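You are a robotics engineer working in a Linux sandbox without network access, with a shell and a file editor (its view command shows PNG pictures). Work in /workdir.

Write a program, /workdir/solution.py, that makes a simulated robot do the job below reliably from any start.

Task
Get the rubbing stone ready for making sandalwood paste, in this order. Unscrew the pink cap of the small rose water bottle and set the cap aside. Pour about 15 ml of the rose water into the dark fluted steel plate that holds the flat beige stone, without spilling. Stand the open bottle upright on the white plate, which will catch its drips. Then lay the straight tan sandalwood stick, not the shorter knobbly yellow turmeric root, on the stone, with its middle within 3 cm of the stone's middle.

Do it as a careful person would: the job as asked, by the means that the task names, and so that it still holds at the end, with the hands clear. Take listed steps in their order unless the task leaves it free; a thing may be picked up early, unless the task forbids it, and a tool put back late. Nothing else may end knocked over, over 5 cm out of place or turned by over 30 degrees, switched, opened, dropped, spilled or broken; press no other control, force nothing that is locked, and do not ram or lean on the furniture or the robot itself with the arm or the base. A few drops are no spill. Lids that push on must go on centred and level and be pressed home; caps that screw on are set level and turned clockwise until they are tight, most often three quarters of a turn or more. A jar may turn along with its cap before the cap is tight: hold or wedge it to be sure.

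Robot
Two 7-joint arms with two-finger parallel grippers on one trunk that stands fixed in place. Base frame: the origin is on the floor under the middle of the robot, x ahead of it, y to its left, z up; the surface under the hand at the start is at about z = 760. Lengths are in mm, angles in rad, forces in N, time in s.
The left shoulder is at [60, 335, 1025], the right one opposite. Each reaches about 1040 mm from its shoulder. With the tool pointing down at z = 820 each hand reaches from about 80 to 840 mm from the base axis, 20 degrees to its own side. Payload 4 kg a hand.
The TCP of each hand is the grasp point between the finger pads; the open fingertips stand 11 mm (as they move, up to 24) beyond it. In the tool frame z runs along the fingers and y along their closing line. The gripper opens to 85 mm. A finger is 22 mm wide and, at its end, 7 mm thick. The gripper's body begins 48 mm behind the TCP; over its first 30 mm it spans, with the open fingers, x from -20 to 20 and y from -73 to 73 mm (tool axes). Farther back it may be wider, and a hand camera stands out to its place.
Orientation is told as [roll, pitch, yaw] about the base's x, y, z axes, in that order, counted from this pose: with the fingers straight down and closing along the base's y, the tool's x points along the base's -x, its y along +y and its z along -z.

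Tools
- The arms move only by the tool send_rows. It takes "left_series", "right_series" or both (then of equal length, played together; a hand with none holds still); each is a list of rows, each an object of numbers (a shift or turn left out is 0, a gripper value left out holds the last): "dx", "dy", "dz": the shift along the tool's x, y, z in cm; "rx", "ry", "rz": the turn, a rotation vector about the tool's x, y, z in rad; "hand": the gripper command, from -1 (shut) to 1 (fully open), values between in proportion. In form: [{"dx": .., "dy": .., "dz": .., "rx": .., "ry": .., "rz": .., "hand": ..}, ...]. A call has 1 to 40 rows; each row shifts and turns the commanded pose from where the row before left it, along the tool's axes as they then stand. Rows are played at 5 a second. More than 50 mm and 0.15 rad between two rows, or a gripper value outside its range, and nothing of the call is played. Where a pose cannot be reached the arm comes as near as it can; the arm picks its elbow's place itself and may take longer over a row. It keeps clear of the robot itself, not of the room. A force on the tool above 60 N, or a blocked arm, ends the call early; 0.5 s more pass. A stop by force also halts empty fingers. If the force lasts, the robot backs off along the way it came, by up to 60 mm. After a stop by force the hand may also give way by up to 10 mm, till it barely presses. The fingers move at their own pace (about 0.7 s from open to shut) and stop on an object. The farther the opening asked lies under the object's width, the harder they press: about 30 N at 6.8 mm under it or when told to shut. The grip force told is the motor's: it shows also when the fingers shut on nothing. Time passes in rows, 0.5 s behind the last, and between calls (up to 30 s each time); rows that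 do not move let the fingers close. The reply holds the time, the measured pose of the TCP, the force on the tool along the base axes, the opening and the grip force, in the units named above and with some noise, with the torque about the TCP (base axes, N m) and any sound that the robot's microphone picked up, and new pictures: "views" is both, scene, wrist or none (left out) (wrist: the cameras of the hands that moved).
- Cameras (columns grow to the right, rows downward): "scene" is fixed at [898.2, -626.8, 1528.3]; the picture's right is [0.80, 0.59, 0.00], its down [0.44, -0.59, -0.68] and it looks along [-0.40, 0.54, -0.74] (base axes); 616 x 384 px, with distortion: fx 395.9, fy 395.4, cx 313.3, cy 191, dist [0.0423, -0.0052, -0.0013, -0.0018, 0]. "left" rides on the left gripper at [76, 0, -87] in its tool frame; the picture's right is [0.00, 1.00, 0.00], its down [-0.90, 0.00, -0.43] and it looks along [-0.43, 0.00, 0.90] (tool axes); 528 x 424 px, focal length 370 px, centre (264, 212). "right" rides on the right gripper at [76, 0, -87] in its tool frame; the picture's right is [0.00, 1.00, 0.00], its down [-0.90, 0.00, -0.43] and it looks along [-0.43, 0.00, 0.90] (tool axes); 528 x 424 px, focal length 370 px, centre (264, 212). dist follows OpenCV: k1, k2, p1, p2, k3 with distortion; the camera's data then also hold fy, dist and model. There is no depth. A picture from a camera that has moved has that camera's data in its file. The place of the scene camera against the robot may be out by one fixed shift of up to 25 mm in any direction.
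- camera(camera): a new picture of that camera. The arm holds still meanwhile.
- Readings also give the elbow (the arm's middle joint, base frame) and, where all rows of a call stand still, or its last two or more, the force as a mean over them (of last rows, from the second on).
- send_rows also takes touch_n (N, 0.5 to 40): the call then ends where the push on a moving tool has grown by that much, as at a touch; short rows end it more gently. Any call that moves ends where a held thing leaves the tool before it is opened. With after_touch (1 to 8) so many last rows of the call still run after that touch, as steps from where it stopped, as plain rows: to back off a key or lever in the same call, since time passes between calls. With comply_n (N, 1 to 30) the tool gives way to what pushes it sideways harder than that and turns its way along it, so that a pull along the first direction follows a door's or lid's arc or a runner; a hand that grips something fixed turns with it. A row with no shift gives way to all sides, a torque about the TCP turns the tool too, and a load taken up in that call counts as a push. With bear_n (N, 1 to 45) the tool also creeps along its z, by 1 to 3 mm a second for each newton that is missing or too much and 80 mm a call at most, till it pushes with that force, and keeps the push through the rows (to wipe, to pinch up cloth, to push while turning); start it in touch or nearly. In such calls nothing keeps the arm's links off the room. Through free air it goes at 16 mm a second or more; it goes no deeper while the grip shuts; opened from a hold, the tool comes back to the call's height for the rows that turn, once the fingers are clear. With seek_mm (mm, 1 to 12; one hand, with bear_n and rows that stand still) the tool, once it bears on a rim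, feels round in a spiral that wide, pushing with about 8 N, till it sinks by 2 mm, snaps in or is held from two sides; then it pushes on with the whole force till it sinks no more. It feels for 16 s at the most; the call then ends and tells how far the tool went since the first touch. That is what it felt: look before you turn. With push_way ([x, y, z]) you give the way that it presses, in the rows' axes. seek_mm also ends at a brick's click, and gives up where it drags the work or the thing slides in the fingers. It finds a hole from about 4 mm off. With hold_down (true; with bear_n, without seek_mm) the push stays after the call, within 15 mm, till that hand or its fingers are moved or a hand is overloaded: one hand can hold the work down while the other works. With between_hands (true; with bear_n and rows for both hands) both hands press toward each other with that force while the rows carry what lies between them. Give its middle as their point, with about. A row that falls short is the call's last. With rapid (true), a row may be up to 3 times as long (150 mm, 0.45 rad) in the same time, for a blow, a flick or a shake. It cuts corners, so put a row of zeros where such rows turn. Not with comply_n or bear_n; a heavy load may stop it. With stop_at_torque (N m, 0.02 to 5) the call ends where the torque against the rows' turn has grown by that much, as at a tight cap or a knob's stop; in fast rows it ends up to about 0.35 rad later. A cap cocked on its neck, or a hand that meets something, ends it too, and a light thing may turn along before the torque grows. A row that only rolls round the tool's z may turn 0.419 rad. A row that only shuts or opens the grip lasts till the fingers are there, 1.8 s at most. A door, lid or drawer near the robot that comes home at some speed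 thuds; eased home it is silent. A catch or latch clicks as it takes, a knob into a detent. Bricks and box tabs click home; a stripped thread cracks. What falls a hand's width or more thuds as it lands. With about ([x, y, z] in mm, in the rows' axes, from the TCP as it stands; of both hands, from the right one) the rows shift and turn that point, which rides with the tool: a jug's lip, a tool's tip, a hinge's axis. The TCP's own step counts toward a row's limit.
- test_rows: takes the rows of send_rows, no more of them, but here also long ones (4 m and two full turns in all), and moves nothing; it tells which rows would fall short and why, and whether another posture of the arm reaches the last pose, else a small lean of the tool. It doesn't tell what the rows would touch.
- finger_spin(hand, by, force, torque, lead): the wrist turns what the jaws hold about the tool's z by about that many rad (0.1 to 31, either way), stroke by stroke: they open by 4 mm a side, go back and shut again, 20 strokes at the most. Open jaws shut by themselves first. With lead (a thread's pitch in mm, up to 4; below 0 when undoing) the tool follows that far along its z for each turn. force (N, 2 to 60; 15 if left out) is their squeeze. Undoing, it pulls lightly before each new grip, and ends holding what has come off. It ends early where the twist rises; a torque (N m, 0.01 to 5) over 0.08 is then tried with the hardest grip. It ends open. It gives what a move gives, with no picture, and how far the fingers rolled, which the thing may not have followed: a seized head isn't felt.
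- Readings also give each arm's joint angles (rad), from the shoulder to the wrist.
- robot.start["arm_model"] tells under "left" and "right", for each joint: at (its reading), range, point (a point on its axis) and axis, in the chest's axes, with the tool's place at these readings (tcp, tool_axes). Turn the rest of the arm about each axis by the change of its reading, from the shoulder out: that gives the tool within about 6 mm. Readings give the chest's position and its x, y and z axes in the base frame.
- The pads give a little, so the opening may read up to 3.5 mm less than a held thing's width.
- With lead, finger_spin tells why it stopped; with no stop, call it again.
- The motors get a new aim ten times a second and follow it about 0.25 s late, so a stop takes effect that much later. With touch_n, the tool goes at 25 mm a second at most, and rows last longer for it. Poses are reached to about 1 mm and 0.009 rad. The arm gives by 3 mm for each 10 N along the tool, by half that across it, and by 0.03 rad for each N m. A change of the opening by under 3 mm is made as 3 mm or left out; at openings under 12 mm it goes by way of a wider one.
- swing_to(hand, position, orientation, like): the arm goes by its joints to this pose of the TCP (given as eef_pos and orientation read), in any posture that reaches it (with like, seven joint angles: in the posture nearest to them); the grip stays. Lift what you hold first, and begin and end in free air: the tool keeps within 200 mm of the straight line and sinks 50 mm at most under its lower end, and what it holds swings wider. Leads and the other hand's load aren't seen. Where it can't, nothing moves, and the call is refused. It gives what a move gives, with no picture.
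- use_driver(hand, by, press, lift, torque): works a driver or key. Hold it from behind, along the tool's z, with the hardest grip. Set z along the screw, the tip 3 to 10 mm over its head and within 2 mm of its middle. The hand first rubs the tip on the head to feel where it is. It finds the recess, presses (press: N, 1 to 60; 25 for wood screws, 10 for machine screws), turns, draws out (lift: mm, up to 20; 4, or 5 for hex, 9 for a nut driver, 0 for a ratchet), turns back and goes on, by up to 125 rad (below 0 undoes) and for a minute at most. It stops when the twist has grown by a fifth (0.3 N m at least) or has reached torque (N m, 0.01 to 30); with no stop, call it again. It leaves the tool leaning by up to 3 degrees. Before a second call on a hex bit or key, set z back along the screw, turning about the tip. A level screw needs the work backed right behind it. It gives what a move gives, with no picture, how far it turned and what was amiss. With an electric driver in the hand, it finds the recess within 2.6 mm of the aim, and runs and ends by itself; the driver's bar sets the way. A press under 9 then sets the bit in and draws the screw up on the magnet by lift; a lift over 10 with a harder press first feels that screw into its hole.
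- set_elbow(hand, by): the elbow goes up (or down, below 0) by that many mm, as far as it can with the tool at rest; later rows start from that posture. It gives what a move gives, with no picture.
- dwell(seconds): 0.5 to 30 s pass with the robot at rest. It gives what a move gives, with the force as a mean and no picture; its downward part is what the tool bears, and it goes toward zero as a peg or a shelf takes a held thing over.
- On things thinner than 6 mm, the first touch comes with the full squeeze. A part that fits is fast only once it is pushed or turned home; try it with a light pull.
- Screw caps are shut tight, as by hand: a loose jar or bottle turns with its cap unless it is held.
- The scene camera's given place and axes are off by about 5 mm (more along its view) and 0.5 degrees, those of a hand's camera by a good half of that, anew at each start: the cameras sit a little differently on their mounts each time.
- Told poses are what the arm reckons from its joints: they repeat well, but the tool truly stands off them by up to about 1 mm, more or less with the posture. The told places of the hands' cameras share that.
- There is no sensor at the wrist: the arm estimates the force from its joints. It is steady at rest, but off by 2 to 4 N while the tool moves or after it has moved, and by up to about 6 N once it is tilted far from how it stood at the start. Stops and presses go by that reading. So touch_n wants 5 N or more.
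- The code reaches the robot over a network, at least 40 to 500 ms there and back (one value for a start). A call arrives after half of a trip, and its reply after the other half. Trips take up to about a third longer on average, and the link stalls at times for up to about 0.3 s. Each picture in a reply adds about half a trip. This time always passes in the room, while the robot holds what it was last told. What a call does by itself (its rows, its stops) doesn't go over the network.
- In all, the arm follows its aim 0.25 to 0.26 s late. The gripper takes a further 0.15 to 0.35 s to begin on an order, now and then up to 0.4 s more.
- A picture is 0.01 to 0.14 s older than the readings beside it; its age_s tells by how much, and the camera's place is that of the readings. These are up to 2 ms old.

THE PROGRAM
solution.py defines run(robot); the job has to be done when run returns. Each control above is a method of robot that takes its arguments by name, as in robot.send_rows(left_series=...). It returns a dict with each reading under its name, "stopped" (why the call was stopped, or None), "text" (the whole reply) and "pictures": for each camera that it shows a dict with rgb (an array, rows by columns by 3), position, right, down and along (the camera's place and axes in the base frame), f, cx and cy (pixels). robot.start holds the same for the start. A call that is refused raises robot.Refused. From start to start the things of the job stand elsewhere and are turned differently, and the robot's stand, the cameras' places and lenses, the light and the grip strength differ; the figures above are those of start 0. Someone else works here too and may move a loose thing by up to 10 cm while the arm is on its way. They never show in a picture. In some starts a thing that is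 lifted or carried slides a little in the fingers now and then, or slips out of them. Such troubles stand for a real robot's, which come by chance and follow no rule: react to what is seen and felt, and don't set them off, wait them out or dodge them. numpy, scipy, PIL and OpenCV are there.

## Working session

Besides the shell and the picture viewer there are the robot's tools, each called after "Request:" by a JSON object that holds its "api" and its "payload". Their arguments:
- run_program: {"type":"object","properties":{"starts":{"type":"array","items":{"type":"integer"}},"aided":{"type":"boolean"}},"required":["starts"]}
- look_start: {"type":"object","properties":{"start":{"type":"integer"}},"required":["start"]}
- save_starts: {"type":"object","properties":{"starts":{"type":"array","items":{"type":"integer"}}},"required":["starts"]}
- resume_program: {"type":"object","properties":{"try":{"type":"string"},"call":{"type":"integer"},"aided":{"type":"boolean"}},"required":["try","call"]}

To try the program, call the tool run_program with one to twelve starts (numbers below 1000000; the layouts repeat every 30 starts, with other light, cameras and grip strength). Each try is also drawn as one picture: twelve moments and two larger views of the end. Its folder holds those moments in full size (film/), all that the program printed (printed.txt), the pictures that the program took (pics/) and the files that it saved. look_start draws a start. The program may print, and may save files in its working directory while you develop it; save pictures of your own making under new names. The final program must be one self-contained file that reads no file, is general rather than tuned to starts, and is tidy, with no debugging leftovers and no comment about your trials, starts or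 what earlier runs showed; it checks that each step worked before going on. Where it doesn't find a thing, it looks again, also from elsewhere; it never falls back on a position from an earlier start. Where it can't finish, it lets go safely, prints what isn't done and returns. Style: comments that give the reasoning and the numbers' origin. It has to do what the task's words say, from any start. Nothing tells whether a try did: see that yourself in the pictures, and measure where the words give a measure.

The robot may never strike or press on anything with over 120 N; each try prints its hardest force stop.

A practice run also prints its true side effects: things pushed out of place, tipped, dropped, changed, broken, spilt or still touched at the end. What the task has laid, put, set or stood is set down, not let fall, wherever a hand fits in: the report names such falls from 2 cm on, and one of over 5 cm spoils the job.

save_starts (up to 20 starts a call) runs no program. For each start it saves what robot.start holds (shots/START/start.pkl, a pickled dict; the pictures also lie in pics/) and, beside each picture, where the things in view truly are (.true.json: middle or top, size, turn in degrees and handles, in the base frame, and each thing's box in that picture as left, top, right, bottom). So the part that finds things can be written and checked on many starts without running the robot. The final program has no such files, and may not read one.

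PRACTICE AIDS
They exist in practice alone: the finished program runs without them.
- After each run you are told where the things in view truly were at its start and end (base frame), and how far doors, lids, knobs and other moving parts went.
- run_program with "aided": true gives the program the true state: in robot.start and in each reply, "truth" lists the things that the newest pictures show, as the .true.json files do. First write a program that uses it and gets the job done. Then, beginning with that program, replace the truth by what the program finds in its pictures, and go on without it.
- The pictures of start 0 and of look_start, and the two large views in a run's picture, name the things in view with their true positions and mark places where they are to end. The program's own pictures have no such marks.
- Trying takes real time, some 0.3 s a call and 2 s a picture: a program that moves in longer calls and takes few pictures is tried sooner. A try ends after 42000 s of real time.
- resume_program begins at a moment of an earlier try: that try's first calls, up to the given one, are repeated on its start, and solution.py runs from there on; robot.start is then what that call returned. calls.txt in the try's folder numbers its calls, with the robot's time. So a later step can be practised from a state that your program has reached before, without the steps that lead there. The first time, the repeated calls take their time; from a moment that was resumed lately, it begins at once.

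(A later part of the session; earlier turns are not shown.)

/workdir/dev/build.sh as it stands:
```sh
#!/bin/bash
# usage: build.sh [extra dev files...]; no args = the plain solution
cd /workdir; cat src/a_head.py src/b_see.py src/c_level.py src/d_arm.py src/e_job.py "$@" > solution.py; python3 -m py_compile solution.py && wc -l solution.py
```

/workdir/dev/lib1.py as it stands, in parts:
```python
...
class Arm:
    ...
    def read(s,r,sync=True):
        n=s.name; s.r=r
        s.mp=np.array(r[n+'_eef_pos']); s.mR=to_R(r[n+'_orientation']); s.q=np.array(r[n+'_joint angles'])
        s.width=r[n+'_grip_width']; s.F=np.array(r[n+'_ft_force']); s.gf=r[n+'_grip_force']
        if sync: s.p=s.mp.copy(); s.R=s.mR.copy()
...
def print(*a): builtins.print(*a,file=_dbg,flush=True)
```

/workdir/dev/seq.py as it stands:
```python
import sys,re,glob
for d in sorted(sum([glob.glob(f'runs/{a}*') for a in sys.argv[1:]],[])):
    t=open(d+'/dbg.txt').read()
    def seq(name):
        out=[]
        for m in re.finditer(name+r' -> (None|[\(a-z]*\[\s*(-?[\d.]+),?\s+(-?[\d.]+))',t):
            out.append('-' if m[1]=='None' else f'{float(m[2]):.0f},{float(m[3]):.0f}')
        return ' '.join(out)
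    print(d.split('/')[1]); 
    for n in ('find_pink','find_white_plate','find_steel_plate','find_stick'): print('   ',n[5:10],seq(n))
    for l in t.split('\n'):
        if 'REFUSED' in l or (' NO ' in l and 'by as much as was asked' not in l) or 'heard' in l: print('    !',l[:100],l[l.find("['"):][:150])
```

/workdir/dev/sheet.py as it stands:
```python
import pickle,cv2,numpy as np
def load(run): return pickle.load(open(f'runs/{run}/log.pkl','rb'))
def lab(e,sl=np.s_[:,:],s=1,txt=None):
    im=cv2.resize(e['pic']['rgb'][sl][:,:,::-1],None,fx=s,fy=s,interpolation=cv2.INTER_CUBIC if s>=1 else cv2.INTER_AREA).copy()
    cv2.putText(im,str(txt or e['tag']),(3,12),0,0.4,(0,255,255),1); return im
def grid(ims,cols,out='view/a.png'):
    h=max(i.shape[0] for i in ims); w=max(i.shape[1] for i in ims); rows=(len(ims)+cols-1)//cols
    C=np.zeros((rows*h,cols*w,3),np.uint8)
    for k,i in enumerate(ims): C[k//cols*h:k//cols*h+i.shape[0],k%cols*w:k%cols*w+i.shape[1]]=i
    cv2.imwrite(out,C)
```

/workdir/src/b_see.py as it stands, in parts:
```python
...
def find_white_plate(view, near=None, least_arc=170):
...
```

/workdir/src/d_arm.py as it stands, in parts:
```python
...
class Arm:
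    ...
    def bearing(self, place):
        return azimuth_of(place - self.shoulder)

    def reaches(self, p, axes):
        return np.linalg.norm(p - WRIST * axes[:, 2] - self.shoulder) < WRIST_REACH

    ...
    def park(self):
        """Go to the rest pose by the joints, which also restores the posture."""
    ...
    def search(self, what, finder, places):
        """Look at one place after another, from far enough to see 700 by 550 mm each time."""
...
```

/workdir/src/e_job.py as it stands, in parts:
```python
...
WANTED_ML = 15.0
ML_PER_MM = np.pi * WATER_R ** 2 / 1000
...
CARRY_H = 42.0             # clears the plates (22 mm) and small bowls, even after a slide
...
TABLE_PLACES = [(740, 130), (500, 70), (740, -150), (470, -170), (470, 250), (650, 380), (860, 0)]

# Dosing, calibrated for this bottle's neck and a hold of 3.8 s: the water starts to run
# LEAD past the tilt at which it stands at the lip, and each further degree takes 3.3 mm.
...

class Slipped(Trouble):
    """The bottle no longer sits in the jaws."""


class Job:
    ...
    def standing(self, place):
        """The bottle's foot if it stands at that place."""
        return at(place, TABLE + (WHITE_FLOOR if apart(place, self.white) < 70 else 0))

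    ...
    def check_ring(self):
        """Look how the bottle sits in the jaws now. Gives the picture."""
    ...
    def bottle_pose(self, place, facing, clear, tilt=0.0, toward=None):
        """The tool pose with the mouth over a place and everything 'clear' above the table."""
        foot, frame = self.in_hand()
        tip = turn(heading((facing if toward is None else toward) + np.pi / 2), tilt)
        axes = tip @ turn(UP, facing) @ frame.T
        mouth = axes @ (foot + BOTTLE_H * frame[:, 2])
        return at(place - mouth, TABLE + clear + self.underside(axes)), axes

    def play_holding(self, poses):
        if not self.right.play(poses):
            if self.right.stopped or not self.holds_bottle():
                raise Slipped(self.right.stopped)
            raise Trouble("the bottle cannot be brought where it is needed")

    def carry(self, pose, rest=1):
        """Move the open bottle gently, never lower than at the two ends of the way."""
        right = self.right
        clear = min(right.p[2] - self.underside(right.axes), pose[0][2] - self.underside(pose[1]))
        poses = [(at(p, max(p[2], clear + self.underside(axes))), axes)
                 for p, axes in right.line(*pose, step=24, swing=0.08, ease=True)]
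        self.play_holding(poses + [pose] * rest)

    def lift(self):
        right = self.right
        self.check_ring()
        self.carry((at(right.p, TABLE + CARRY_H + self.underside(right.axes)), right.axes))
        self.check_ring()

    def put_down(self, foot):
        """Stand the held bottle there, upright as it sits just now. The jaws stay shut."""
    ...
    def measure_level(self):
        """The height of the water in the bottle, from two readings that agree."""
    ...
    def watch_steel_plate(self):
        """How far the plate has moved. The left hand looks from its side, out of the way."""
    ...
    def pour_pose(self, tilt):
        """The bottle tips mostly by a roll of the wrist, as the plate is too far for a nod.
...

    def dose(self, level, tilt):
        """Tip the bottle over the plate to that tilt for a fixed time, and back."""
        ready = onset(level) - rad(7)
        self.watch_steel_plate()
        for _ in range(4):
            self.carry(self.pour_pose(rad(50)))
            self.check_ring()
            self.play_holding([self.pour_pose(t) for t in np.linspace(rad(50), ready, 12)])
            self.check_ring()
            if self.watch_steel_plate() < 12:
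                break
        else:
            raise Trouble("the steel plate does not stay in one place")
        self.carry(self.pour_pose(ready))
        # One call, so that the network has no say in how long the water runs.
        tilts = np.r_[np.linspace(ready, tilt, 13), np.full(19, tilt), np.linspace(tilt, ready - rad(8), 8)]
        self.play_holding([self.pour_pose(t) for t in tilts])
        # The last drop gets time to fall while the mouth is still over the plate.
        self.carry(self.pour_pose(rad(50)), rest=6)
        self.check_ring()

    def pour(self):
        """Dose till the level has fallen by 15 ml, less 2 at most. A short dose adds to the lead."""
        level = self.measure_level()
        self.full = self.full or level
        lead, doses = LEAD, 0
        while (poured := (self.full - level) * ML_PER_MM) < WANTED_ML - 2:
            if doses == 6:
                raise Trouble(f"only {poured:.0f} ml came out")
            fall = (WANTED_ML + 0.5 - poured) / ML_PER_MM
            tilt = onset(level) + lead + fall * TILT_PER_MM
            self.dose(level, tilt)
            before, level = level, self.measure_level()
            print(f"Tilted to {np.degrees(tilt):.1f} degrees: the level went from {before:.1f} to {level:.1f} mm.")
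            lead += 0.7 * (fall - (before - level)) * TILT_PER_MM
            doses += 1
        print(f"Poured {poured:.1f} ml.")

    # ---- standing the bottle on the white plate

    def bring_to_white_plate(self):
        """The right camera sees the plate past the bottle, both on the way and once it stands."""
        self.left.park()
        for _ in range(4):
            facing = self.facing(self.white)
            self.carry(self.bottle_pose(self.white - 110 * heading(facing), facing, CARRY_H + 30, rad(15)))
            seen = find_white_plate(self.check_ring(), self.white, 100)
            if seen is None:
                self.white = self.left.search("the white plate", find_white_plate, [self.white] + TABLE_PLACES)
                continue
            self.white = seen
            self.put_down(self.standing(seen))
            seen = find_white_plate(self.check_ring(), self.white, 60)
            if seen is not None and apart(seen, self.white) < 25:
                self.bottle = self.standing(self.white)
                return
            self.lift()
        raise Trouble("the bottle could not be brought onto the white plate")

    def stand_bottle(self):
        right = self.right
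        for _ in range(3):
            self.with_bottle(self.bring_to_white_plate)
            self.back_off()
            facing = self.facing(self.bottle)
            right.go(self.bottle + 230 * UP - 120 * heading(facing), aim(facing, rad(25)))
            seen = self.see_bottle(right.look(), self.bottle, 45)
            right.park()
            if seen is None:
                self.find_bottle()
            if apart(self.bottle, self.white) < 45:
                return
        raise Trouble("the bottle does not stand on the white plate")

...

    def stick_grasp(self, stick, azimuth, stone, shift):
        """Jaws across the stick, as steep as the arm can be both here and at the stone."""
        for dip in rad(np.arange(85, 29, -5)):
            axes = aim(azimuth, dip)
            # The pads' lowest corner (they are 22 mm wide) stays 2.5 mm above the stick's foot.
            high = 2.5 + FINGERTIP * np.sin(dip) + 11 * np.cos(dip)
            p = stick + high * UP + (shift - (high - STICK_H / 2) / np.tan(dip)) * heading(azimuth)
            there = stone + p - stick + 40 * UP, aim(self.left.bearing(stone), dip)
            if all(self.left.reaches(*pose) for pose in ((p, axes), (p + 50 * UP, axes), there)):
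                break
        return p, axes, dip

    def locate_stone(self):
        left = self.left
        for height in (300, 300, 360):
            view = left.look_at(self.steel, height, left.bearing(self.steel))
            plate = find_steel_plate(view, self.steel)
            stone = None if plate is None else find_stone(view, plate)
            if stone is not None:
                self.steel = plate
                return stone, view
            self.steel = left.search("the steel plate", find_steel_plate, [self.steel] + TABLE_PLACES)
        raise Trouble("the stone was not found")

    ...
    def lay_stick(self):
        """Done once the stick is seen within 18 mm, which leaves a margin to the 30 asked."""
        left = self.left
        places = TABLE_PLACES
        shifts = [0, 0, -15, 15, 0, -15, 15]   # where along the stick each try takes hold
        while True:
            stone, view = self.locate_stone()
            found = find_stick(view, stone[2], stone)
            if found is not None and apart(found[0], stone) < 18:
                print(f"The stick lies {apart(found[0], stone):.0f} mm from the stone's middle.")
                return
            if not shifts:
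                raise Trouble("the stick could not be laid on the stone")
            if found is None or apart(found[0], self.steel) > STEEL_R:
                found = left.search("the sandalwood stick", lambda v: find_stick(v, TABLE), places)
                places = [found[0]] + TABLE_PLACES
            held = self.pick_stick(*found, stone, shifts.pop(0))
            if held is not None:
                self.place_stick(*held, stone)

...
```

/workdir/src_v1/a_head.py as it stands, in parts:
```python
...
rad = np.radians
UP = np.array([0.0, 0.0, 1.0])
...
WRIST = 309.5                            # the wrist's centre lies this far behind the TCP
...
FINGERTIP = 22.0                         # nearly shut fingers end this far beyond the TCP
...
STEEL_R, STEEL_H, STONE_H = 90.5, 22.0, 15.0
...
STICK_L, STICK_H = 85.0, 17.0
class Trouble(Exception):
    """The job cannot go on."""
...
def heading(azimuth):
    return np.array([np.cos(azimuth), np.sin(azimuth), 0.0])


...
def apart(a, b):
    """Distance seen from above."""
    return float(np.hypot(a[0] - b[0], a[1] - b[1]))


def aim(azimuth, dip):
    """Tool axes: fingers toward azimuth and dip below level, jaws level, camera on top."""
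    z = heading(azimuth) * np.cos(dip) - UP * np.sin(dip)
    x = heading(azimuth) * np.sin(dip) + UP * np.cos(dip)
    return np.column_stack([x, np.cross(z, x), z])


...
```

```bash
cd /workdir && grep 'pick_stick' runs/020_start19/dbg.txt | cut -c1-200 | head -12; python3 - <<'E'
p='src/e_job.py'; s=open(p).read()
def rep(a,b):
    global s
    assert s.count(a)==1,a
    s=s.replace(a,b)
def between(a,b,new):
    global s
    i=s.index(a); j=s.index(b,i); s=s[:i]+new+s[j:]
between("# Dosing, calibrated","class Slipped",'''
def tilt_leaving(level):
    """The tilt at which the bottle drains to that level (of water standing upright).

    The shoulder holds the rest back, whatever the filling was. Calibrated for this bottle
    and a hold of 3.8 s, good to about 1 ml; its shape gives nearly the same 3.4 mm a degree.
    """
    return rad(87.5 - (level - 40) / 3.4)


''')
between("    def dose(self","    # ---- standing",'''    def dose(self, level, tilt):
        """Tip the bottle over the plate to that tilt and back. True if it did not slide."""
        ready = tilt_leaving(level) - rad(10)   # the water is still short of the lip
        self.watch_steel_plate()
        for _ in range(4):
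            self.carry(self.pour_pose(rad(50)))
            self.check_ring()
            self.play_holding([self.pour_pose(t) for t in np.linspace(rad(50), ready, 12)])
            if self.watch_steel_plate() < 12:
                break
        else:
            raise Trouble("the steel plate does not stay in one place")
        self.carry(self.pour_pose(ready))
        self.check_ring()
        ring = self.ring
        # One call, so that the network has no say in how long the water runs.
        tilts = np.r_[np.linspace(ready, tilt, 13), np.full(19, tilt), np.linspace(tilt, ready - rad(8), 8)]
        self.play_holding([self.pour_pose(t) for t in tilts])
        # The last drop gets time to fall while the mouth is still over the plate.
        self.carry(self.pour_pose(rad(50)), rest=6)
        self.check_ring()
        return self.ring is ring

    def pour(self):
        """Dose till the level has fallen by 15 ml, less 1.5 at most."""
        level = self.measure_level()
        self.full = self.full or level
        goal = self.full - WANTED_ML / ML_PER_MM
        tilt, doses = tilt_leaving(goal), 0
        while (poured := (self.full - level) * ML_PER_MM) < WANTED_ML - 1.5:
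            if doses == 6:
                raise Trouble(f"only {poured:.0f} ml came out")
            steady = self.dose(level, tilt)
            before, level, doses = level, self.measure_level(), doses + 1
            print(f"Tilted to {np.degrees(tilt):.1f} degrees: the level went from {before:.1f} to {level:.1f} mm.")
            if steady:   # otherwise the slide, not the tilt, may have made the dose short
                tilt += tilt_leaving(goal) - tilt_leaving(level)
        print(f"Poured {poured:.1f} ml.")

''')
between("    def bring_to_white_plate","    def stand_bottle",'''    def white_plate_moved(self, least_arc):
        """How far the plate is from where it was thought, as seen past the held bottle."""
        seen = find_white_plate(self.check_ring(), self.white, least_arc)
        if seen is None:
            self.white = self.left.search("the white plate", find_white_plate, [self.white] + TABLE_PLACES)
            return np.inf
        moved, self.white = apart(seen, self.white), seen
        return moved

    def bring_to_white_plate(self):
        """The plate is checked on the way, from above it, and with the bottle standing on it."""
        self.left.park()
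        for _ in range(5):
            facing = self.facing(self.white)
            self.carry(self.bottle_pose(self.white - 110 * heading(facing), facing, CARRY_H + 30, rad(15)))
            if self.white_plate_moved(100) > 40:
                continue
            self.carry(self.bottle_pose(self.white, facing, CARRY_H))
            if self.white_plate_moved(60) > 25:
                continue
            foot = self.standing(self.white)
            self.put_down(foot)
            if self.white_plate_moved(60) < 25:
                self.bottle = foot
                return
            self.lift()
        raise Trouble("the bottle could not be brought onto the white plate")

''')
between("    def stick_grasp","    def locate_stone",'''    def stick_grasp(self, stick, azimuth, stone, shift):
        """Jaws across the stick, as steep as the arm can be both here and at the stone.

        At the very end of its reach the hand takes the stick by its near end.
        """
        for along, dip in [(s, d) for s in (shift, -28) for d in rad(np.arange(85, 29, -5))]:
            axes = aim(azimuth, dip)
            # The pads' lowest corner (they are 22 mm wide) stays 2.5 mm above the stick's foot.
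            high = 2.5 + FINGERTIP * np.sin(dip) + 11 * np.cos(dip)
            p = stick + high * UP + (along - (high - STICK_H / 2) / np.tan(dip)) * heading(azimuth)
            there = stone + p - stick + 40 * UP, aim(self.left.bearing(stone), dip)
            if all(self.left.reaches(*pose) for pose in ((p, axes), (p + 50 * UP, axes), there)):
                break
        return p, axes, dip

''')
rep("apart(found[0], self.steel) > STEEL_R:","apart(found[0], self.steel) > STEEL_R - 10:")
open(p,'w').write(s)
E
dev/build.sh dev/trace.py; python3 - <<'E'
import numpy as np
exec(''.join(open(f'/workdir/src/{n}.py').read() for n in ('a_head','b_see','c_level','d_arm','e_job')))
import pickle
class R: start=pickle.load(open('/workdir/shots/0/start.pkl','rb'))
j=Job(R)
for st in ((930,-20),(930,-60),(960,-40),(990,-20),(1000,80),(850,-130)):
  for az in (0,-0.5,0.5):
    p,axes,dip=j.stick_grasp(np.array([*st,760.]),az,np.array([775,142,775.]),0); print(st,az,np.round(p),round(np.degrees(dip)),round(np.linalg.norm(p-WRIST*axes[:,2]-j.left.shoulder)))
E
```

```text
 239.7 l lay_stick/pick_stick ok [848.8 -21.1 875.5] e [ 0.5 -0.2 -0.9] w 50.4 F [1.7, -2.6, -2.5] q [ 0.5  1.1 -0.2  0.9  1.2  0.6 -1.4] 
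       pic 36 left lay_stick/pick_stick
 241.5 l lay_stick/pick_stick ok [884.8 -17.8 822.1] e [ 0.1  0.7 -0.3] w 31.1 F [2.3, -1.4, -2.2] q [ 0.5  1.3 -0.2  0.8  1.2  0.6 -1.3] 
       pic 37 left lay_stick/pick_stick
 243.3 l lay_stick/pick_stick ok [910.4 -19.2 810. ] e [ 0.3 -0.4 -0.1] w 31.1 F [1.5, -1.5, -2.7] q [ 0.4  1.4 -0.3  0.6  1.1  0.6 -1.2] 
 245.2 l lay_stick/pick_stick ok [910.2 -19.1 785.4] e [ 0.1 -0.3  0.3] w 31.1 F [2.0, -0.2, -2.3] q [ 0.5  1.4 -0.3  0.6  1.2  0.6 -1.2] 
 246.5 l lay_stick/pick_stick ok [910.2 -18.9 785.5] e [0.  0.2 0.1] w 18.9 F [1.8, -0.1, -2.4] q [ 0.5  1.4 -0.3  0.6  1.2  0.6 -1.2] 
 248.2 l lay_stick/pick_stick ok [909.8 -18.8 829.9] e [-0.4  0.1 -0.6] w 18.9 F [4.2, -2.0, -2.7] q [ 0.4  1.3 -0.3  0.6  1.1  0.6 -1.1] 
1229 solution.py
(930, -20) 0 [910. -20. 785.] 40 710
(930, -20) -0.5 [915. -12. 786.] 45 706
(930, -20) 0.5 [883. -45. 783.] 30 783
(930, -60) 0 [905. -60. 783.] 30 705
(930, -60) -0.5 [913. -51. 785.] 40 701
(930, -60) 0.5 [883. -85. 783.] 30 809
(960, -40) 0 [910. -40. 784.] 35 707
(960, -40) -0.5 [940. -29. 784.] 35 704
(960, -40) 0.5 [913. -65. 783.] 30 818
(990, -20) 0 [937. -20. 783.] 30 710
(990, -20) -0.5 [968.  -8. 783.] 30 711
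(990, -20) 0.5 [943. -45. 783.] 30 829
(1000, 80) 0 [978.  80. 784.] 35 714
(1000, 80) -0.5 [980.  91. 784.] 35 711
(1000, 80) 0.5 [953.  55. 783.] 30 780
(850, -130) 0 [ 830. -130.  785.] 40 709
(850, -130) -0.5 [ 837. -123.  786.] 50 703
(850, -130) 0.5 [ 803. -155.  783.] 30 806
```

Request:
{"api": "run_program", "payload": {"starts": [30,31,37,38,39,42,44,46,47]}}

```text
start 30: the program ran to its end; ended at 259 s after 124 calls; force stops 0; side effects: none; picture: runs/022_start30/film.png
truly, at the start (base frame, mm): rose water bottle middle [626.0, 113.0, 821.0], turned -29.0 degrees; fluted steel plate middle [775.0, 199.0, 771.0], turned -90.0 degrees; side plate middle [523.0, -346.0, 770.0], turned 84.0 degrees; sandalwood stick middle [845.0, 17.0, 768.0], turned 0.0 degrees; rubbing stone top [768.0, 191.0, 775.0], turned -90.0 degrees; lid middle [626.0, 113.0, 878.0], turned -29.0 degrees; rubbing stone middle [775.0, 192.0, 769.0], turned -90.0 degrees; almond middle [730.0, 478.0, 768.0], turned 105.0 degrees; wide steel bowl middle [745.0, 475.0, 776.0], turned -90.0 degrees; almond middle [748.0, 491.0, 768.0], turned 80.0 degrees
truly, at the end (base frame, mm): rose water bottle middle [522.0, -349.0, 828.0], turned -49.0 degrees; fluted steel plate middle [775.0, 199.0, 771.0], turned -90.0 degrees; side plate middle [523.0, -346.0, 770.0], turned 84.0 degrees; sandalwood stick middle [775.0, 194.0, 783.0], turned -11.0 degrees; rubbing stone top [768.0, 191.0, 775.0], turned -90.0 degrees; lid middle [550.0, 400.0, 768.0], turned -151.0 degrees; wide steel bowl middle [745.0, 475.0, 776.0], turned -90.0 degrees; almond middle [695.0, 414.0, 764.0], turned -50.0 degrees; nutmeg middle [770.0, 620.0, 769.0], turned -70.0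 degrees; turmeric root middle [865.0, 501.0, 767.0], turned -25.0 degrees; hand mirror middle [740.0, 800.0, 766.0], turned -82.0 degrees
truly, parts that move: dial turns from 0 (shut) to 355 (open) degrees: 0 at the start, 0 to 0 on the way, 0 at the end
Tilted to 87.3 degrees: the level went from 52.5 to 41.8 mm.
Poured 13.5 ml.
The stick lies 0 mm from the stone's middle.
Done.

start 31: the program ran to its end; ended at 260 s after 123 calls; force stops 0; side effects: none; picture: runs/022_start31/film.png
truly, at the start (base frame, mm): rose water bottle middle [605.0, 175.0, 821.0], turned 4.0 degrees; fluted steel plate middle [775.0, 149.0, 771.0], turned -90.0 degrees; side plate middle [487.0, -248.0, 770.0], turned 71.0 degrees; sandalwood stick middle [676.0, 15.0, 768.0], turned 0.0 degrees; rubbing stone top [768.0, 141.0, 775.0], turned -90.0 degrees; lid middle [605.0, 175.0, 878.0], turned 4.0 degrees; almond middle [695.0, 364.0, 764.0], turned -50.0 degrees; small steel bowl middle [745.0, -105.0, 775.0], turned -90.0 degrees; face-pack spatula middle [745.0, -186.0, 764.0], turned 7.0 degrees; right table drawer middle [577.0, -165.0, 645.0], slid to 0.0 (shut 0.0, open 300.0); almond middle [730.0, 428.0, 768.0], turned 105.0 degrees; rubbing stone middle [775.0, 142.0, 769.0], turned -90.0 degrees; almond middle [745.0, 411.0, 768.0], turned -70.0 degrees; wide steel bowl middle [745.0, 425.0, 776.0], turned -90.0 degrees; part-rubbed almond middle [760.0, 400.0, 768.0], turned -91.0 degrees; almond middle [748.0, 441.0, 768.0], turned 80.0 degrees
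truly, at the end (base frame, mm): rose water bottle middle [486.0, -248.0, 828.0], turned -3.0 degrees; fluted steel plate middle [775.0, 149.0, 771.0], turned -90.0 degrees; side plate middle [487.0, -248.0, 770.0], turned 71.0 degrees; sandalwood stick middle [777.0, 140.0, 783.0], turned -15.0 degrees; rubbing stone top [768.0, 141.0, 775.0], turned -90.0 degrees; almond middle [700.0, 511.0, 764.0], turned 30.0 degrees; lid middle [550.0, 400.0, 768.0], turned -107.0 degrees; almond middle [730.0, 428.0, 768.0], turned 105.0 degrees; wide steel bowl middle [745.0, 425.0, 776.0], turned -90.0 degrees; almond middle [748.0, 441.0, 768.0], turned 80.0 degrees; nutmeg middle [770.0, 570.0, 769.0], turned -70.0 degrees; almond middle [745.0, 411.0, 768.0], turned -70.0 degrees; almond middle [695.0, 364.0, 764.0], turned -50.0 degrees; almond middle [765.0, 424.0, 768.0], turned -85.0 degrees; hand mirror middle [740.0, 750.0, 766.0], turned -82.0 degrees; turmeric root middle [865.0, 450.0, 767.0], turned -25.0 degrees
truly, parts that move: right table drawer slides from 0 (shut) to 300 (open) mm: 0 at the start, 0 to 0 on the way, 0 at the end
Tilted to 85.7 degrees: the level went from 58.1 to 46.6 mm.
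Poured 14.4 ml.
The stick lies 2 mm from the stone's middle.
Done.

start 37: the program ran to its end; ended at 285 s after 141 calls; force stops 0; side effects: none; picture: runs/022_start37/film.png
truly, at the start (base frame, mm): rose water bottle middle [436.0, -104.0, 821.0], turned -79.0 degrees; fluted steel plate middle [725.0, 199.0, 771.0], turned -90.0 degrees; side plate middle [401.0, -324.0, 770.0], turned -90.0 degrees; sandalwood stick middle [642.0, 29.0, 768.0], turned 0.0 degrees; rubbing stone top [718.0, 191.0, 775.0], turned -90.0 degrees; lid middle [436.0, -104.0, 878.0], turned -79.0 degrees; lid middle [750.0, -270.0, 800.0], turned -90.0 degrees; face-pack spatula middle [695.0, -136.0, 764.0], turned 7.0 degrees; teaspoon middle [705.0, -185.0, 767.0], turned -4.0 degrees; little glass jar middle [750.0, -270.0, 781.0], turned -90.0 degrees; sponge middle [710.0, -430.0, 776.0]; small steel bowl middle [695.0, -55.0, 775.0], turned -90.0 degrees; right table drawer middle [527.0, -115.0, 645.0], slid to 0.0 (shut 0.0, open 300.0)
truly, at the end (base frame, mm): rose water bottle middle [395.0, -326.0, 828.0], turned -83.0 degrees; fluted steel plate middle [725.0, 199.0, 771.0], turned -90.0 degrees; side plate middle [401.0, -324.0, 770.0], turned -90.0 degrees; sandalwood stick middle [727.0, 193.0, 783.0], turned -12.0 degrees; rubbing stone top [718.0, 191.0, 775.0], turned -90.0 degrees; wide steel bowl middle [695.0, 475.0, 776.0], turned -90.0 degrees; almond middle [645.0, 414.0, 764.0], turned -50.0 degrees; lid middle [536.0, 401.0, 768.0], turned 173.0 degrees; nutmeg middle [720.0, 620.0, 769.0], turned -70.0 degrees; turmeric root middle [815.0, 500.0, 767.0], turned -25.0 degrees; hand mirror middle [690.0, 800.0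, 766.0], turned -82.0 degrees; sponge middle [710.0, -430.0, 776.0]
truly, parts that move: right table drawer slides from 0 (shut) to 300 (open) mm: 0 at the start, 0 to 0 on the way, 0 at the end; dial turns from 0 (shut) to 355 (open) degrees: 0 at the start, 0 to 0 on the way, 0 at the end
Tilted to 89.0 degrees: the level went from 46.8 to 34.7 mm.
Poured 15.2 ml.
The stick lies 2 mm from the stone's middle.
Done.

start 38: the program ran to its end; ended at 394 s after 136 calls; force stops 0; side effects: none; picture: runs/022_start38/film.png
truly, at the start (base frame, mm): rose water bottle middle [496.0, 107.0, 821.0], turned 112.0 degrees; fluted steel plate middle [725.0, 199.0, 771.0], turned -90.0 degrees; side plate middle [456.0, -344.0, 770.0], turned -100.0 degrees; sandalwood stick middle [747.0, 42.0, 768.0], turned 0.0 degrees; rubbing stone top [718.0, 191.0, 775.0], turned -90.0 degrees; lid middle [496.0, 107.0, 878.0], turned 112.0 degrees; rubbing stone middle [725.0, 192.0, 769.0], turned -90.0 degrees; almond middle [645.0, 414.0, 764.0], turned -50.0 degrees; face-pack spatula middle [695.0, -136.0, 764.0], turned 7.0 degrees; almond middle [695.0, 461.0, 768.0], turned -70.0 degrees; almond middle [680.0, 478.0, 768.0], turned 105.0 degrees; small steel bowl middle [695.0, -55.0, 775.0], turned -90.0 degrees; wide steel bowl middle [695.0, 475.0, 776.0], turned -90.0 degrees; almond middle [698.0, 491.0, 768.0], turned 80.0 degrees; almond middle [715.0, 474.0, 768.0], turned -85.0 degrees; teaspoon middle [705.0, -185.0, 767.0], turned -4.0 degrees
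truly, at the end (base frame, mm): rose water bottle middle [459.0, -333.0, 828.0], turned 109.0 degrees; fluted steel plate middle [725.0, 199.0, 771.0], turned -90.0 degrees; side plate middle [456.0, -344.0, 770.0], turned -100.0 degrees; sandalwood stick middle [747.0, 42.0, 768.0], turned 0.0 degrees; rubbing stone top [718.0, 191.0, 775.0], turned -90.0 degrees; wide steel bowl middle [695.0, 475.0, 776.0], turned -90.0 degrees; almond middle [695.0, 461.0, 768.0], turned -70.0 degrees; almond middle [645.0, 414.0, 764.0], turned -50.0 degrees; almond middle [715.0, 474.0, 768.0], turned -85.0 degrees; lid middle [542.0, 401.0, 768.0], turned 5.0 degrees; part-rubbed almond middle [710.0, 450.0, 768.0], turned -91.0 degrees; turmeric root middle [815.0, 500.0, 767.0], turned -25.0 degrees; sponge middle [710.0, -430.0, 776.0]
truly, parts that move: right table drawer slides from 0 (shut) to 300 (open) mm: 0 at the start, 0 to 0 on the way, 0 at the end
Tilted to 85.0 degrees: the level went from 60.6 to 47.3 mm.
Poured 16.6 ml.
Stopped, as the bottle could not be brought onto the white plate. Not done: stand the bottle on the white plate; lay the stick on the stone.

start 39: the program ran to its end; ended at 451 s after 174 calls; force stops 0; side effects: none; picture: runs/022_start39/film.png
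truly, at the start (base frame, mm): rose water bottle middle [649.0, 158.0, 821.0], turned 103.0 degrees; fluted steel plate middle [825.0, 149.0, 771.0], turned -90.0 degrees; side plate middle [613.0, -367.0, 770.0], turned -176.0 degrees; sandalwood stick middle [708.0, -37.0, 768.0], turned 0.0 degrees; rubbing stone top [818.0, 141.0, 775.0], turned -90.0 degrees; lid middle [649.0, 158.0, 878.0], turned 103.0 degrees; almond middle [745.0, 364.0, 764.0], turned -50.0 degrees
truly, at the end (base frame, mm): rose water bottle middle [616.0, -362.0, 828.0], turned 69.0 degrees; fluted steel plate middle [825.0, 149.0, 771.0], turned -90.0 degrees; side plate middle [613.0, -367.0, 770.0], turned -176.0 degrees; sandalwood stick middle [708.0, -37.0, 768.0], turned 0.0 degrees; rubbing stone top [818.0, 141.0, 775.0], turned -90.0 degrees; lid middle [549.0, 400.0, 768.0], turned -21.0 degrees; wide steel bowl middle [795.0, 425.0, 776.0], turned -90.0 degrees; almond middle [745.0, 364.0, 764.0], turned -50.0 degrees; nutmeg middle [820.0, 570.0, 769.0], turned -70.0 degrees; hand mirror middle [790.0, 750.0, 766.0], turned -82.0 degrees; left table drawer middle [627.0, 465.0, 645.0], slid to 0.0 (shut 0.0, open 300.0); turmeric root middle [915.0, 451.0, 767.0], turned -25.0 degrees
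truly, parts that move: left table drawer slides from 0 (shut) to 300 (open) mm: 0 at the start, 0 to 0 on the way, 0 at the end; right table drawer slides from 0 (shut) to 300 (open) mm: 0 at the start, 0 to 0 on the way, 0 at the end
Tilted to 85.6 degrees: the level went from 58.3 to 47.6 mm.
Tilted to 86.0 degrees: the level went from 47.6 to 43.9 mm.
Poured 18.0 ml.
Stopped, as the bottle could not be brought onto the white plate. Not done: stand the bottle on the white plate; lay the stick on the stone.

start 42: the program ran to its end; ended at 257 s after 127 calls; force stops 0; side effects: none; picture: runs/022_start42/film.png
truly, at the start (base frame, mm): rose water bottle middle [492.0, 46.0, 821.0], turned -29.0 degrees; fluted steel plate middle [725.0, 199.0, 771.0], turned -90.0 degrees; side plate middle [456.0, -197.0, 770.0], turned 159.0 degrees; sandalwood stick middle [618.0, 67.0, 768.0], turned 0.0 degrees; rubbing stone top [718.0, 191.0, 775.0], turned -90.0 degrees; lid middle [492.0, 46.0, 878.0], turned -29.0 degrees; almond middle [645.0, 414.0, 764.0], turned -50.0 degrees; rubbing stone middle [725.0, 192.0, 769.0], turned -90.0 degrees; small steel bowl middle [695.0, -55.0, 775.0], turned -90.0 degrees; face-pack spatula middle [695.0, -136.0, 764.0], turned 7.0 degrees; almond middle [680.0, 478.0, 768.0], turned 105.0 degrees; wide steel bowl middle [695.0, 475.0, 776.0], turned -90.0 degrees; teaspoon middle [705.0, -185.0, 767.0], turned -4.0 degrees
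truly, at the end (base frame, mm): rose water bottle middle [457.0, -198.0, 828.0], turned -24.0 degrees; fluted steel plate middle [725.0, 199.0, 771.0], turned -90.0 degrees; side plate middle [456.0, -197.0, 770.0], turned 159.0 degrees; sandalwood stick middle [726.0, 194.0, 783.0], turned -12.0 degrees; rubbing stone top [718.0, 191.0, 775.0], turned -90.0 degrees; wide steel bowl middle [695.0, 475.0, 776.0], turned -90.0 degrees; almond middle [645.0, 414.0, 764.0], turned -50.0 degrees; lid middle [540.0, 395.0, 768.0], turned -134.0 degrees; nutmeg middle [720.0, 620.0, 769.0], turned -70.0 degrees; turmeric root middle [815.0, 501.0, 767.0], turned -25.0 degrees; hand mirror middle [690.0, 800.0, 766.0], turned -82.0 degrees; sponge middle [710.0, -430.0, 776.0]; lid middle [750.0, -270.0, 800.0], turned -90.0 degrees
Tilted to 89.1 degrees: the level went from 46.4 to 35.2 mm.
Poured 14.0 ml.
The stick lies 2 mm from the stone's middle.
Done.

start 44: the program ran to its end; ended at 320 s after 124 calls; force stops 0; side effects: none; picture: runs/022_start44/film.png
truly, at the start (base frame, mm): rose water bottle middle [574.0, 15.0, 821.0], turned 62.0 degrees; fluted steel plate middle [775.0, 149.0, 771.0], turned -90.0 degrees; side plate middle [464.0, -347.0, 770.0], turned -10.0 degrees; sandalwood stick middle [661.0, 15.0, 768.0], turned 0.0 degrees; rubbing stone top [768.0, 141.0, 775.0], turned -90.0 degrees; lid middle [574.0, 15.0, 878.0], turned 62.0 degrees; face-pack spatula middle [745.0, -186.0, 764.0], turned 7.0 degrees; small steel bowl middle [745.0, -105.0, 775.0], turned -90.0 degrees; teaspoon middle [755.0, -235.0, 767.0], turned -4.0 degrees; right table drawer middle [577.0, -165.0, 645.0], slid to 0.0 (shut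 0.0, open 300.0); lid middle [800.0, -320.0, 800.0], turned -90.0 degrees; little glass jar middle [800.0, -320.0, 781.0], turned -90.0 degrees
truly, at the end (base frame, mm): rose water bottle middle [460.0, -351.0, 828.0], turned 73.0 degrees; fluted steel plate middle [775.0, 149.0, 771.0], turned -90.0 degrees; side plate middle [464.0, -347.0, 770.0], turned -10.0 degrees; sandalwood stick middle [773.0, 147.0, 783.0], turned -15.0 degrees; rubbing stone top [768.0, 141.0, 775.0], turned -90.0 degrees; lid middle [548.0, 400.0, 768.0], turned -57.0 degrees; almond middle [730.0, 428.0, 768.0], turned 105.0 degrees; wide steel bowl middle [745.0, 425.0, 776.0], turned -90.0 degrees; nutmeg middle [770.0, 570.0, 769.0], turned -70.0 degrees; almond middle [695.0, 364.0, 764.0], turned -50.0 degrees; almond middle [765.0, 424.0, 768.0], turned -85.0 degrees; hand mirror middle [740.0, 750.0, 766.0], turned -82.0 degrees; turmeric root middle [865.0, 450.0, 767.0], turned -25.0 degrees
truly, parts that move: right table drawer slides from 0 (shut) to 300 (open) mm: 0 at the start, 0 to 0 on the way, 0 at the end; left table drawer slides from 0 (shut) to 300 (open) mm: 0 at the start, 0 to 0 on the way, 0 at the end; dial turns from 0 (shut) to 355 (open) degrees: 0 at the start, 0 to 0 on the way, 0 at the end
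Tilted to 89.7 degrees: the level went from 44.6 to 31.8 mm.
Poured 16.1 ml.
The stick lies 3 mm from the stone's middle.
Done.

start 46: the program ran to its end; ended at 305 s after 127 calls; force stops 0; side effects: none; picture: runs/022_start46/film.png
truly, at the start (base frame, mm): rose water bottle middle [589.0, 157.0, 821.0], turned -115.0 degrees; fluted steel plate middle [725.0, 199.0, 771.0], turned -90.0 degrees; side plate middle [475.0, -283.0, 770.0], turned 13.0 degrees; sandalwood stick middle [625.0, 69.0, 768.0], turned 0.0 degrees; rubbing stone top [718.0, 191.0, 775.0], turned -90.0 degrees; lid middle [589.0, 157.0, 878.0], turned -115.0 degrees; almond middle [645.0, 414.0, 764.0], turned -50.0 degrees; rubbing stone middle [725.0, 192.0, 769.0], turned -90.0 degrees; face-pack spatula middle [695.0, -136.0, 764.0], turned 7.0 degrees; small steel bowl middle [695.0, -55.0, 775.0], turned -90.0 degrees; teaspoon middle [705.0, -185.0, 767.0], turned -4.0 degrees; almond middle [680.0, 478.0, 768.0], turned 105.0 degrees; lid middle [750.0, -270.0, 800.0], turned -90.0 degrees; wide steel bowl middle [695.0, 475.0, 776.0], turned -90.0 degrees; almond middle [698.0, 491.0, 768.0], turned 80.0 degrees; almond middle [715.0, 474.0, 768.0], turned -85.0 degrees
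truly, at the end (base frame, mm): rose water bottle middle [477.0, -288.0, 828.0], turned -129.0 degrees; fluted steel plate middle [725.0, 199.0, 771.0], turned -90.0 degrees; side plate middle [475.0, -283.0, 770.0], turned 13.0 degrees; sandalwood stick middle [625.0, 69.0, 768.0], turned 0.0 degrees; rubbing stone top [718.0, 191.0, 775.0], turned -90.0 degrees; almond middle [650.0, 561.0, 764.0], turned 30.0 degrees; almond middle [680.0, 478.0, 768.0], turned 105.0 degrees; wide steel bowl middle [695.0, 475.0, 776.0], turned -90.0 degrees; almond middle [698.0, 491.0, 768.0], turned 80.0 degrees; almond middle [715.0, 474.0, 768.0], turned -85.0 degrees; almond middle [645.0, 414.0, 764.0], turned -50.0 degrees; lid middle [533.0, 398.0, 768.0], turned 129.0 degrees; nutmeg middle [720.0, 620.0, 769.0], turned -70.0 degrees; turmeric root middle [815.0, 500.0, 767.0], turned -25.0 degrees; hand mirror middle [690.0, 800.0, 766.0], turned -82.0 degrees; sponge middle [710.0, -430.0, 776.0]
truly, parts that move: kitchen scale tare button slides from 0 (shut) to 2 (open) mm: -0 at the start, -0 to -0 on the way, -0 at the end; right table drawer slides from 0 (shut) to 300 (open) mm: 0 at the start, 0 to 0 on the way, 0 at the end
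Tilted to 87.3 degrees: the level went from 52.7 to 41.2 mm.
Poured 14.4 ml.
Stopped, as the bottle could not be brought onto the white plate. Not done: stand the bottle on the white plate; lay the stick on the stone.

start 47: the program ran to its end; ended at 301 s after 127 calls; force stops 0; side effects: none; picture: runs/022_start47/film.png
truly, at the start (base frame, mm): rose water bottle middle [565.0, 202.0, 821.0], turned -166.0 degrees; fluted steel plate middle [775.0, 199.0, 771.0], turned -90.0 degrees; side plate middle [472.0, -145.0, 770.0], turned -2.0 degrees; sandalwood stick middle [734.0, 35.0, 768.0], turned 0.0 degrees; rubbing stone top [768.0, 191.0, 775.0], turned -90.0 degrees; lid middle [565.0, 202.0, 878.0], turned -166.0 degrees; almond middle [695.0, 414.0, 764.0], turned -50.0 degrees; rubbing stone middle [775.0, 192.0, 769.0], turned -90.0 degrees; face-pack spatula middle [745.0, -136.0, 764.0], turned 7.0 degrees; small steel bowl middle [745.0, -55.0, 775.0], turned -90.0 degrees; almond middle [730.0, 478.0, 768.0], turned 105.0 degrees; right table drawer middle [577.0, -115.0, 645.0], slid to 0.0 (shut 0.0, open 300.0); wide steel bowl middle [745.0, 475.0, 776.0], turned -90.0 degrees; part-rubbed almond middle [760.0, 450.0, 768.0], turned -91.0 degrees
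truly, at the end (base frame, mm): rose water bottle middle [472.0, -148.0, 828.0], turned -150.0 degrees; fluted steel plate middle [775.0, 199.0, 771.0], turned -90.0 degrees; side plate middle [472.0, -145.0, 770.0], turned -2.0 degrees; sandalwood stick middle [734.0, 35.0, 768.0], turned 0.0 degrees; rubbing stone top [768.0, 191.0, 775.0], turned -90.0 degrees; almond middle [700.0, 561.0, 764.0], turned 30.0 degrees; lid middle [550.0, 400.0, 768.0], turned 92.0 degrees; almond middle [730.0, 478.0, 768.0], turned 105.0 degrees; wide steel bowl middle [745.0, 475.0, 776.0], turned -90.0 degrees; almond middle [695.0, 414.0, 764.0], turned -50.0 degrees; almond middle [748.0, 491.0, 768.0], turned 80.0 degrees; almond middle [765.0, 474.0, 768.0], turned -85.0 degrees; nutmeg middle [770.0, 620.0, 769.0], turned -70.0 degrees; turmeric root middle [865.0, 501.0, 767.0], turned -25.0 degrees; hand mirror middle [740.0, 800.0, 766.0], turned -82.0 degrees
truly, parts that move: right table drawer slides from 0 (shut) to 300 (open) mm: 0 at the start, 0 to 0 on the way, 0 at the end
Tilted to 85.7 degrees: the level went from 58.0 to 45.2 mm.
Poured 16.1 ml.
Stopped, as the bottle could not be brought onto the white plate. Not done: stand the bottle on the white plate; lay the stick on the stone.
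```

```bash
cd /workdir; python3 dev/seq.py 022 | grep -v 'steel\|stick\|pink'; grep -n 'white_plate_moved' runs/022_start38/dbg.txt | grep pic | head; grep -n 'white_plate_moved' runs/022_start47/dbg.txt | grep pic | head -4
```

```text
022_start30
    white 519,-349 522,-352 520,-351 520,-351
022_start31
    white 485,-247 485,-250 485,-250 484,-250
022_start37
    white 399,-320 394,-328 395,-324 394,-325
022_start38
    white 461,-344 460,-336 - 456,-344 460,-336 - 457,-344 460,-336 - 457,-344 460,-336 - 457,-343 460,-336 - 457,-343
    !  235.6 l with_bottle/bring_to_white_plate/white_plate_moved NO [ 244.7  -13.5 1114.7] e [217.7 322.5 ]
    !  249.3 l with_bottle/bring_to_white_plate/white_plate_moved NO [ 243.4  -13.1 1114.4] e [216.4 322.9 ]
    !  268.3 l with_bottle/bring_to_white_plate/white_plate_moved NO [ 243.1  -13.3 1114.1] e [216.1 322.7 ]
    !  280.2 l with_bottle/bring_to_white_plate/white_plate_moved NO [ 243.6  -13.3 1114.3] e [216.6 322.7 ]
    !  299.5 l with_bottle/bring_to_white_plate/white_plate_moved NO [ 243.3  -12.5 1115. ] e [216.4 323.5 ]
    !  311.0 l with_bottle/bring_to_white_plate/white_plate_moved NO [ 241.8  -17.9 1116. ] e [214.9 318.1 ]
    !  329.6 l with_bottle/bring_to_white_plate/white_plate_moved NO [ 248.5   -2.2 1116.7] e [221.5 333.8 ]
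    !  342.6 l with_bottle/bring_to_white_plate/white_plate_moved NO [ 244.2  -15.5 1116.7] e [217.2 320.5 ]
    !  363.1 l with_bottle/bring_to_white_plate/white_plate_moved NO [ 243.9  -14.3 1115. ] e [216.8 321.3 ]
    !  374.8 l with_bottle/bring_to_white_plate/white_plate_moved NO [ 248.9   -2.  1115.5] e [221.8 333.6 ]
022_start39
    white 616,-366 616,-364 - 613,-363 616,-364 - - - - 616,-366 615,-364 - - - - 616,-365 616,-363 - - - - 616,-366 616,-364 - 614,-364
    !  246.0 l with_bottle/bring_to_white_plate/white_plate_moved NO [ 226.5 -274.6 1140.3] e [44.3 89.  - ['left hand out of reach, approached as far as the arm can: row 27 (row 27: the arm would meet the other arm; short by 32.0 mm and 0.035 rad)']
    !        SWING REFUSED left it found no way there; nothing moved d
    !  265.3 l with_bottle/bring_to_white_plate/white_plate_moved NO [ 212.6 -284.1 1144.8] e [30.4 79.5 - ['left hand out of reach, approached as far as the arm can: row 30 (row 30: the arm would meet the other arm; short by 16.0 mm and 0.017 rad)']
    !  285.7 l with_bottle/bring_to_white_plate/white_plate_moved NO [ 223.  -275.7 1141.4] e [40.4 87.9 - ['left hand out of reach, approached as far as the arm can: row 27 (row 27: the arm would meet the other arm; short by 30.0 mm and 0.035 rad)']
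    !  300.5 l with_bottle/bring_to_white_plate/white_plate_moved NO [ 223.5 -275.8 1140.8] e [40.9 87.8 - ['left hand out of reach, approached as far as the arm can: row 27 (row 27: the arm would meet the other arm; short by 30.0 mm and 0.035 rad)']
    !  328.7 l with_bottle/bring_to_white_plate/white_plate_moved NO [ 225.2 -276.8 1143.8] e [43.4 86.8 - ['left hand out of reach, approached as far as the arm can: row 27 (row 27: the arm would meet the other arm; short by 30.0 mm and 0.035 rad)']
    !  343.6 l with_bottle/bring_to_white_plate/white_plate_moved NO [ 222.8 -276.3 1140.9] e [41.  87.3 - ['left hand out of reach, approached as far as the arm can: row 27 (row 27: the arm would meet the other arm; short by 30.0 mm and 0.035 rad)']
    !  371.9 l with_bottle/bring_to_white_plate/white_plate_moved NO [ 226.7 -276.8 1144.5] e [44.4 86.4 - ['left hand out of reach, approached as far as the arm can: row 27 (row 27: the arm would meet the other arm; short by 30.0 mm and 0.035 rad)']
    !  386.7 l with_bottle/bring_to_white_plate/white_plate_moved NO [ 223.6 -275.9 1139.5] e [41.3 87.3 - ['left hand out of reach, approached as far as the arm can: row 27 (row 27: the arm would meet the other arm; short by 30.0 mm and 0.035 rad)']
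    !  415.0 l with_bottle/bring_to_white_plate/white_plate_moved NO [ 224.3 -276.6 1141.3] e [41.7 86.9 - ['left hand out of reach, approached as far as the arm can: row 27 (row 27: the arm would meet the other arm; short by 30.0 mm and 0.035 rad)']
    !  429.8 l with_bottle/bring_to_white_plate/white_plate_moved NO [ 226.8 -274.4 1140.7] e [44.2 89.1 - ['left hand out of reach, approached as far as the arm can: row 27 (row 27: the arm would meet the other arm; short by 32.0 mm and 0.035 rad)']
022_start42
    white 455,-196 458,-200 458,-198 458,-199
022_start44
    white 461,-348 462,-350 462,-350 462,-350
022_start46
    white 473,-284 476,-286 - 477,-284 476,-286 - 477,-284 476,-286 - 476,-284 476,-286 - 477,-284 476,-286 - 476,-283
022_start47
    white 470,-146 473,-148 - 473,-146 474,-148 - 474,-146 473,-148 - 473,-146 473,-148 - 473,-146 473,-148 - 473,-146
116:       pic 29 right bring_to_white_plate/white_plate_moved/check_ring
120:       pic 30 right bring_to_white_plate/white_plate_moved/check_ring
126:       pic 31 left with_bottle/bring_to_white_plate/white_plate_moved
130:       pic 32 right bring_to_white_plate/white_plate_moved/check_ring
134:       pic 33 right bring_to_white_plate/white_plate_moved/check_ring
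140:       pic 34 left with_bottle/bring_to_white_plate/white_plate_moved
144:       pic 35 right bring_to_white_plate/white_plate_moved/check_ring
148:       pic 36 right bring_to_white_plate/white_plate_moved/check_ring
154:       pic 37 left with_bottle/bring_to_white_plate/white_plate_moved
158:       pic 38 right bring_to_white_plate/white_plate_moved/check_ring
119:       pic 30 right bring_to_white_plate/white_plate_moved/check_ring
123:       pic 31 right bring_to_white_plate/white_plate_moved/check_ring
127:       pic 32 left with_bottle/bring_to_white_plate/white_plate_moved
131:       pic 33 right bring_to_white_plate/white_plate_moved/check_ring
```

```bash
cd /workdir && grep ' NO ' runs/022_start38/dbg.txt | grep white_plate_moved | head -2 | cut -c1-520; python3 - <<'E'
import sys; sys.path.insert(0,'dev')
from sheet import *
ims=[]
for run in ('022_start38','022_start47','022_start30','022_start44'):
    L=load(run); idx=[i for i,e in enumerate(L) if 'white_plate_moved' in e['tag']][:3]
    ims+=[lab(L[i],s=0.7,txt=f"{run} {i} {L[i]['hand']}") for i in idx]
grid(ims,3)
E
```

```text
 235.6 l with_bottle/bring_to_white_plate/white_plate_moved NO [ 244.7  -13.5 1114.7] e [217.7 322.5 -34.6] w 85.1 F [-0.6, -0.1, -3.1] q [ 1.7  0.2 -0.   1.8  0.8  1.5 -2. ] ["left hand out of reach, approached as far as the arm can: row 19 (row 19: the arm would meet the robot's body; short by 11.0 mm and 0.017 rad)"]
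 249.3 l with_bottle/bring_to_white_plate/white_plate_moved NO [ 243.4  -13.1 1114.4] e [216.4 322.9 -34.9] w 85.1 F [0.5, -1.0, -3.2] q [-0.7 -0.3 -2.2  1.7  0.6  1.3 -1.8] ["left hand out of reach, approached as far as the arm can: row 19 (row 19: the arm would meet the robot's body; short by 11.0 mm and 0.017 rad)"]
```

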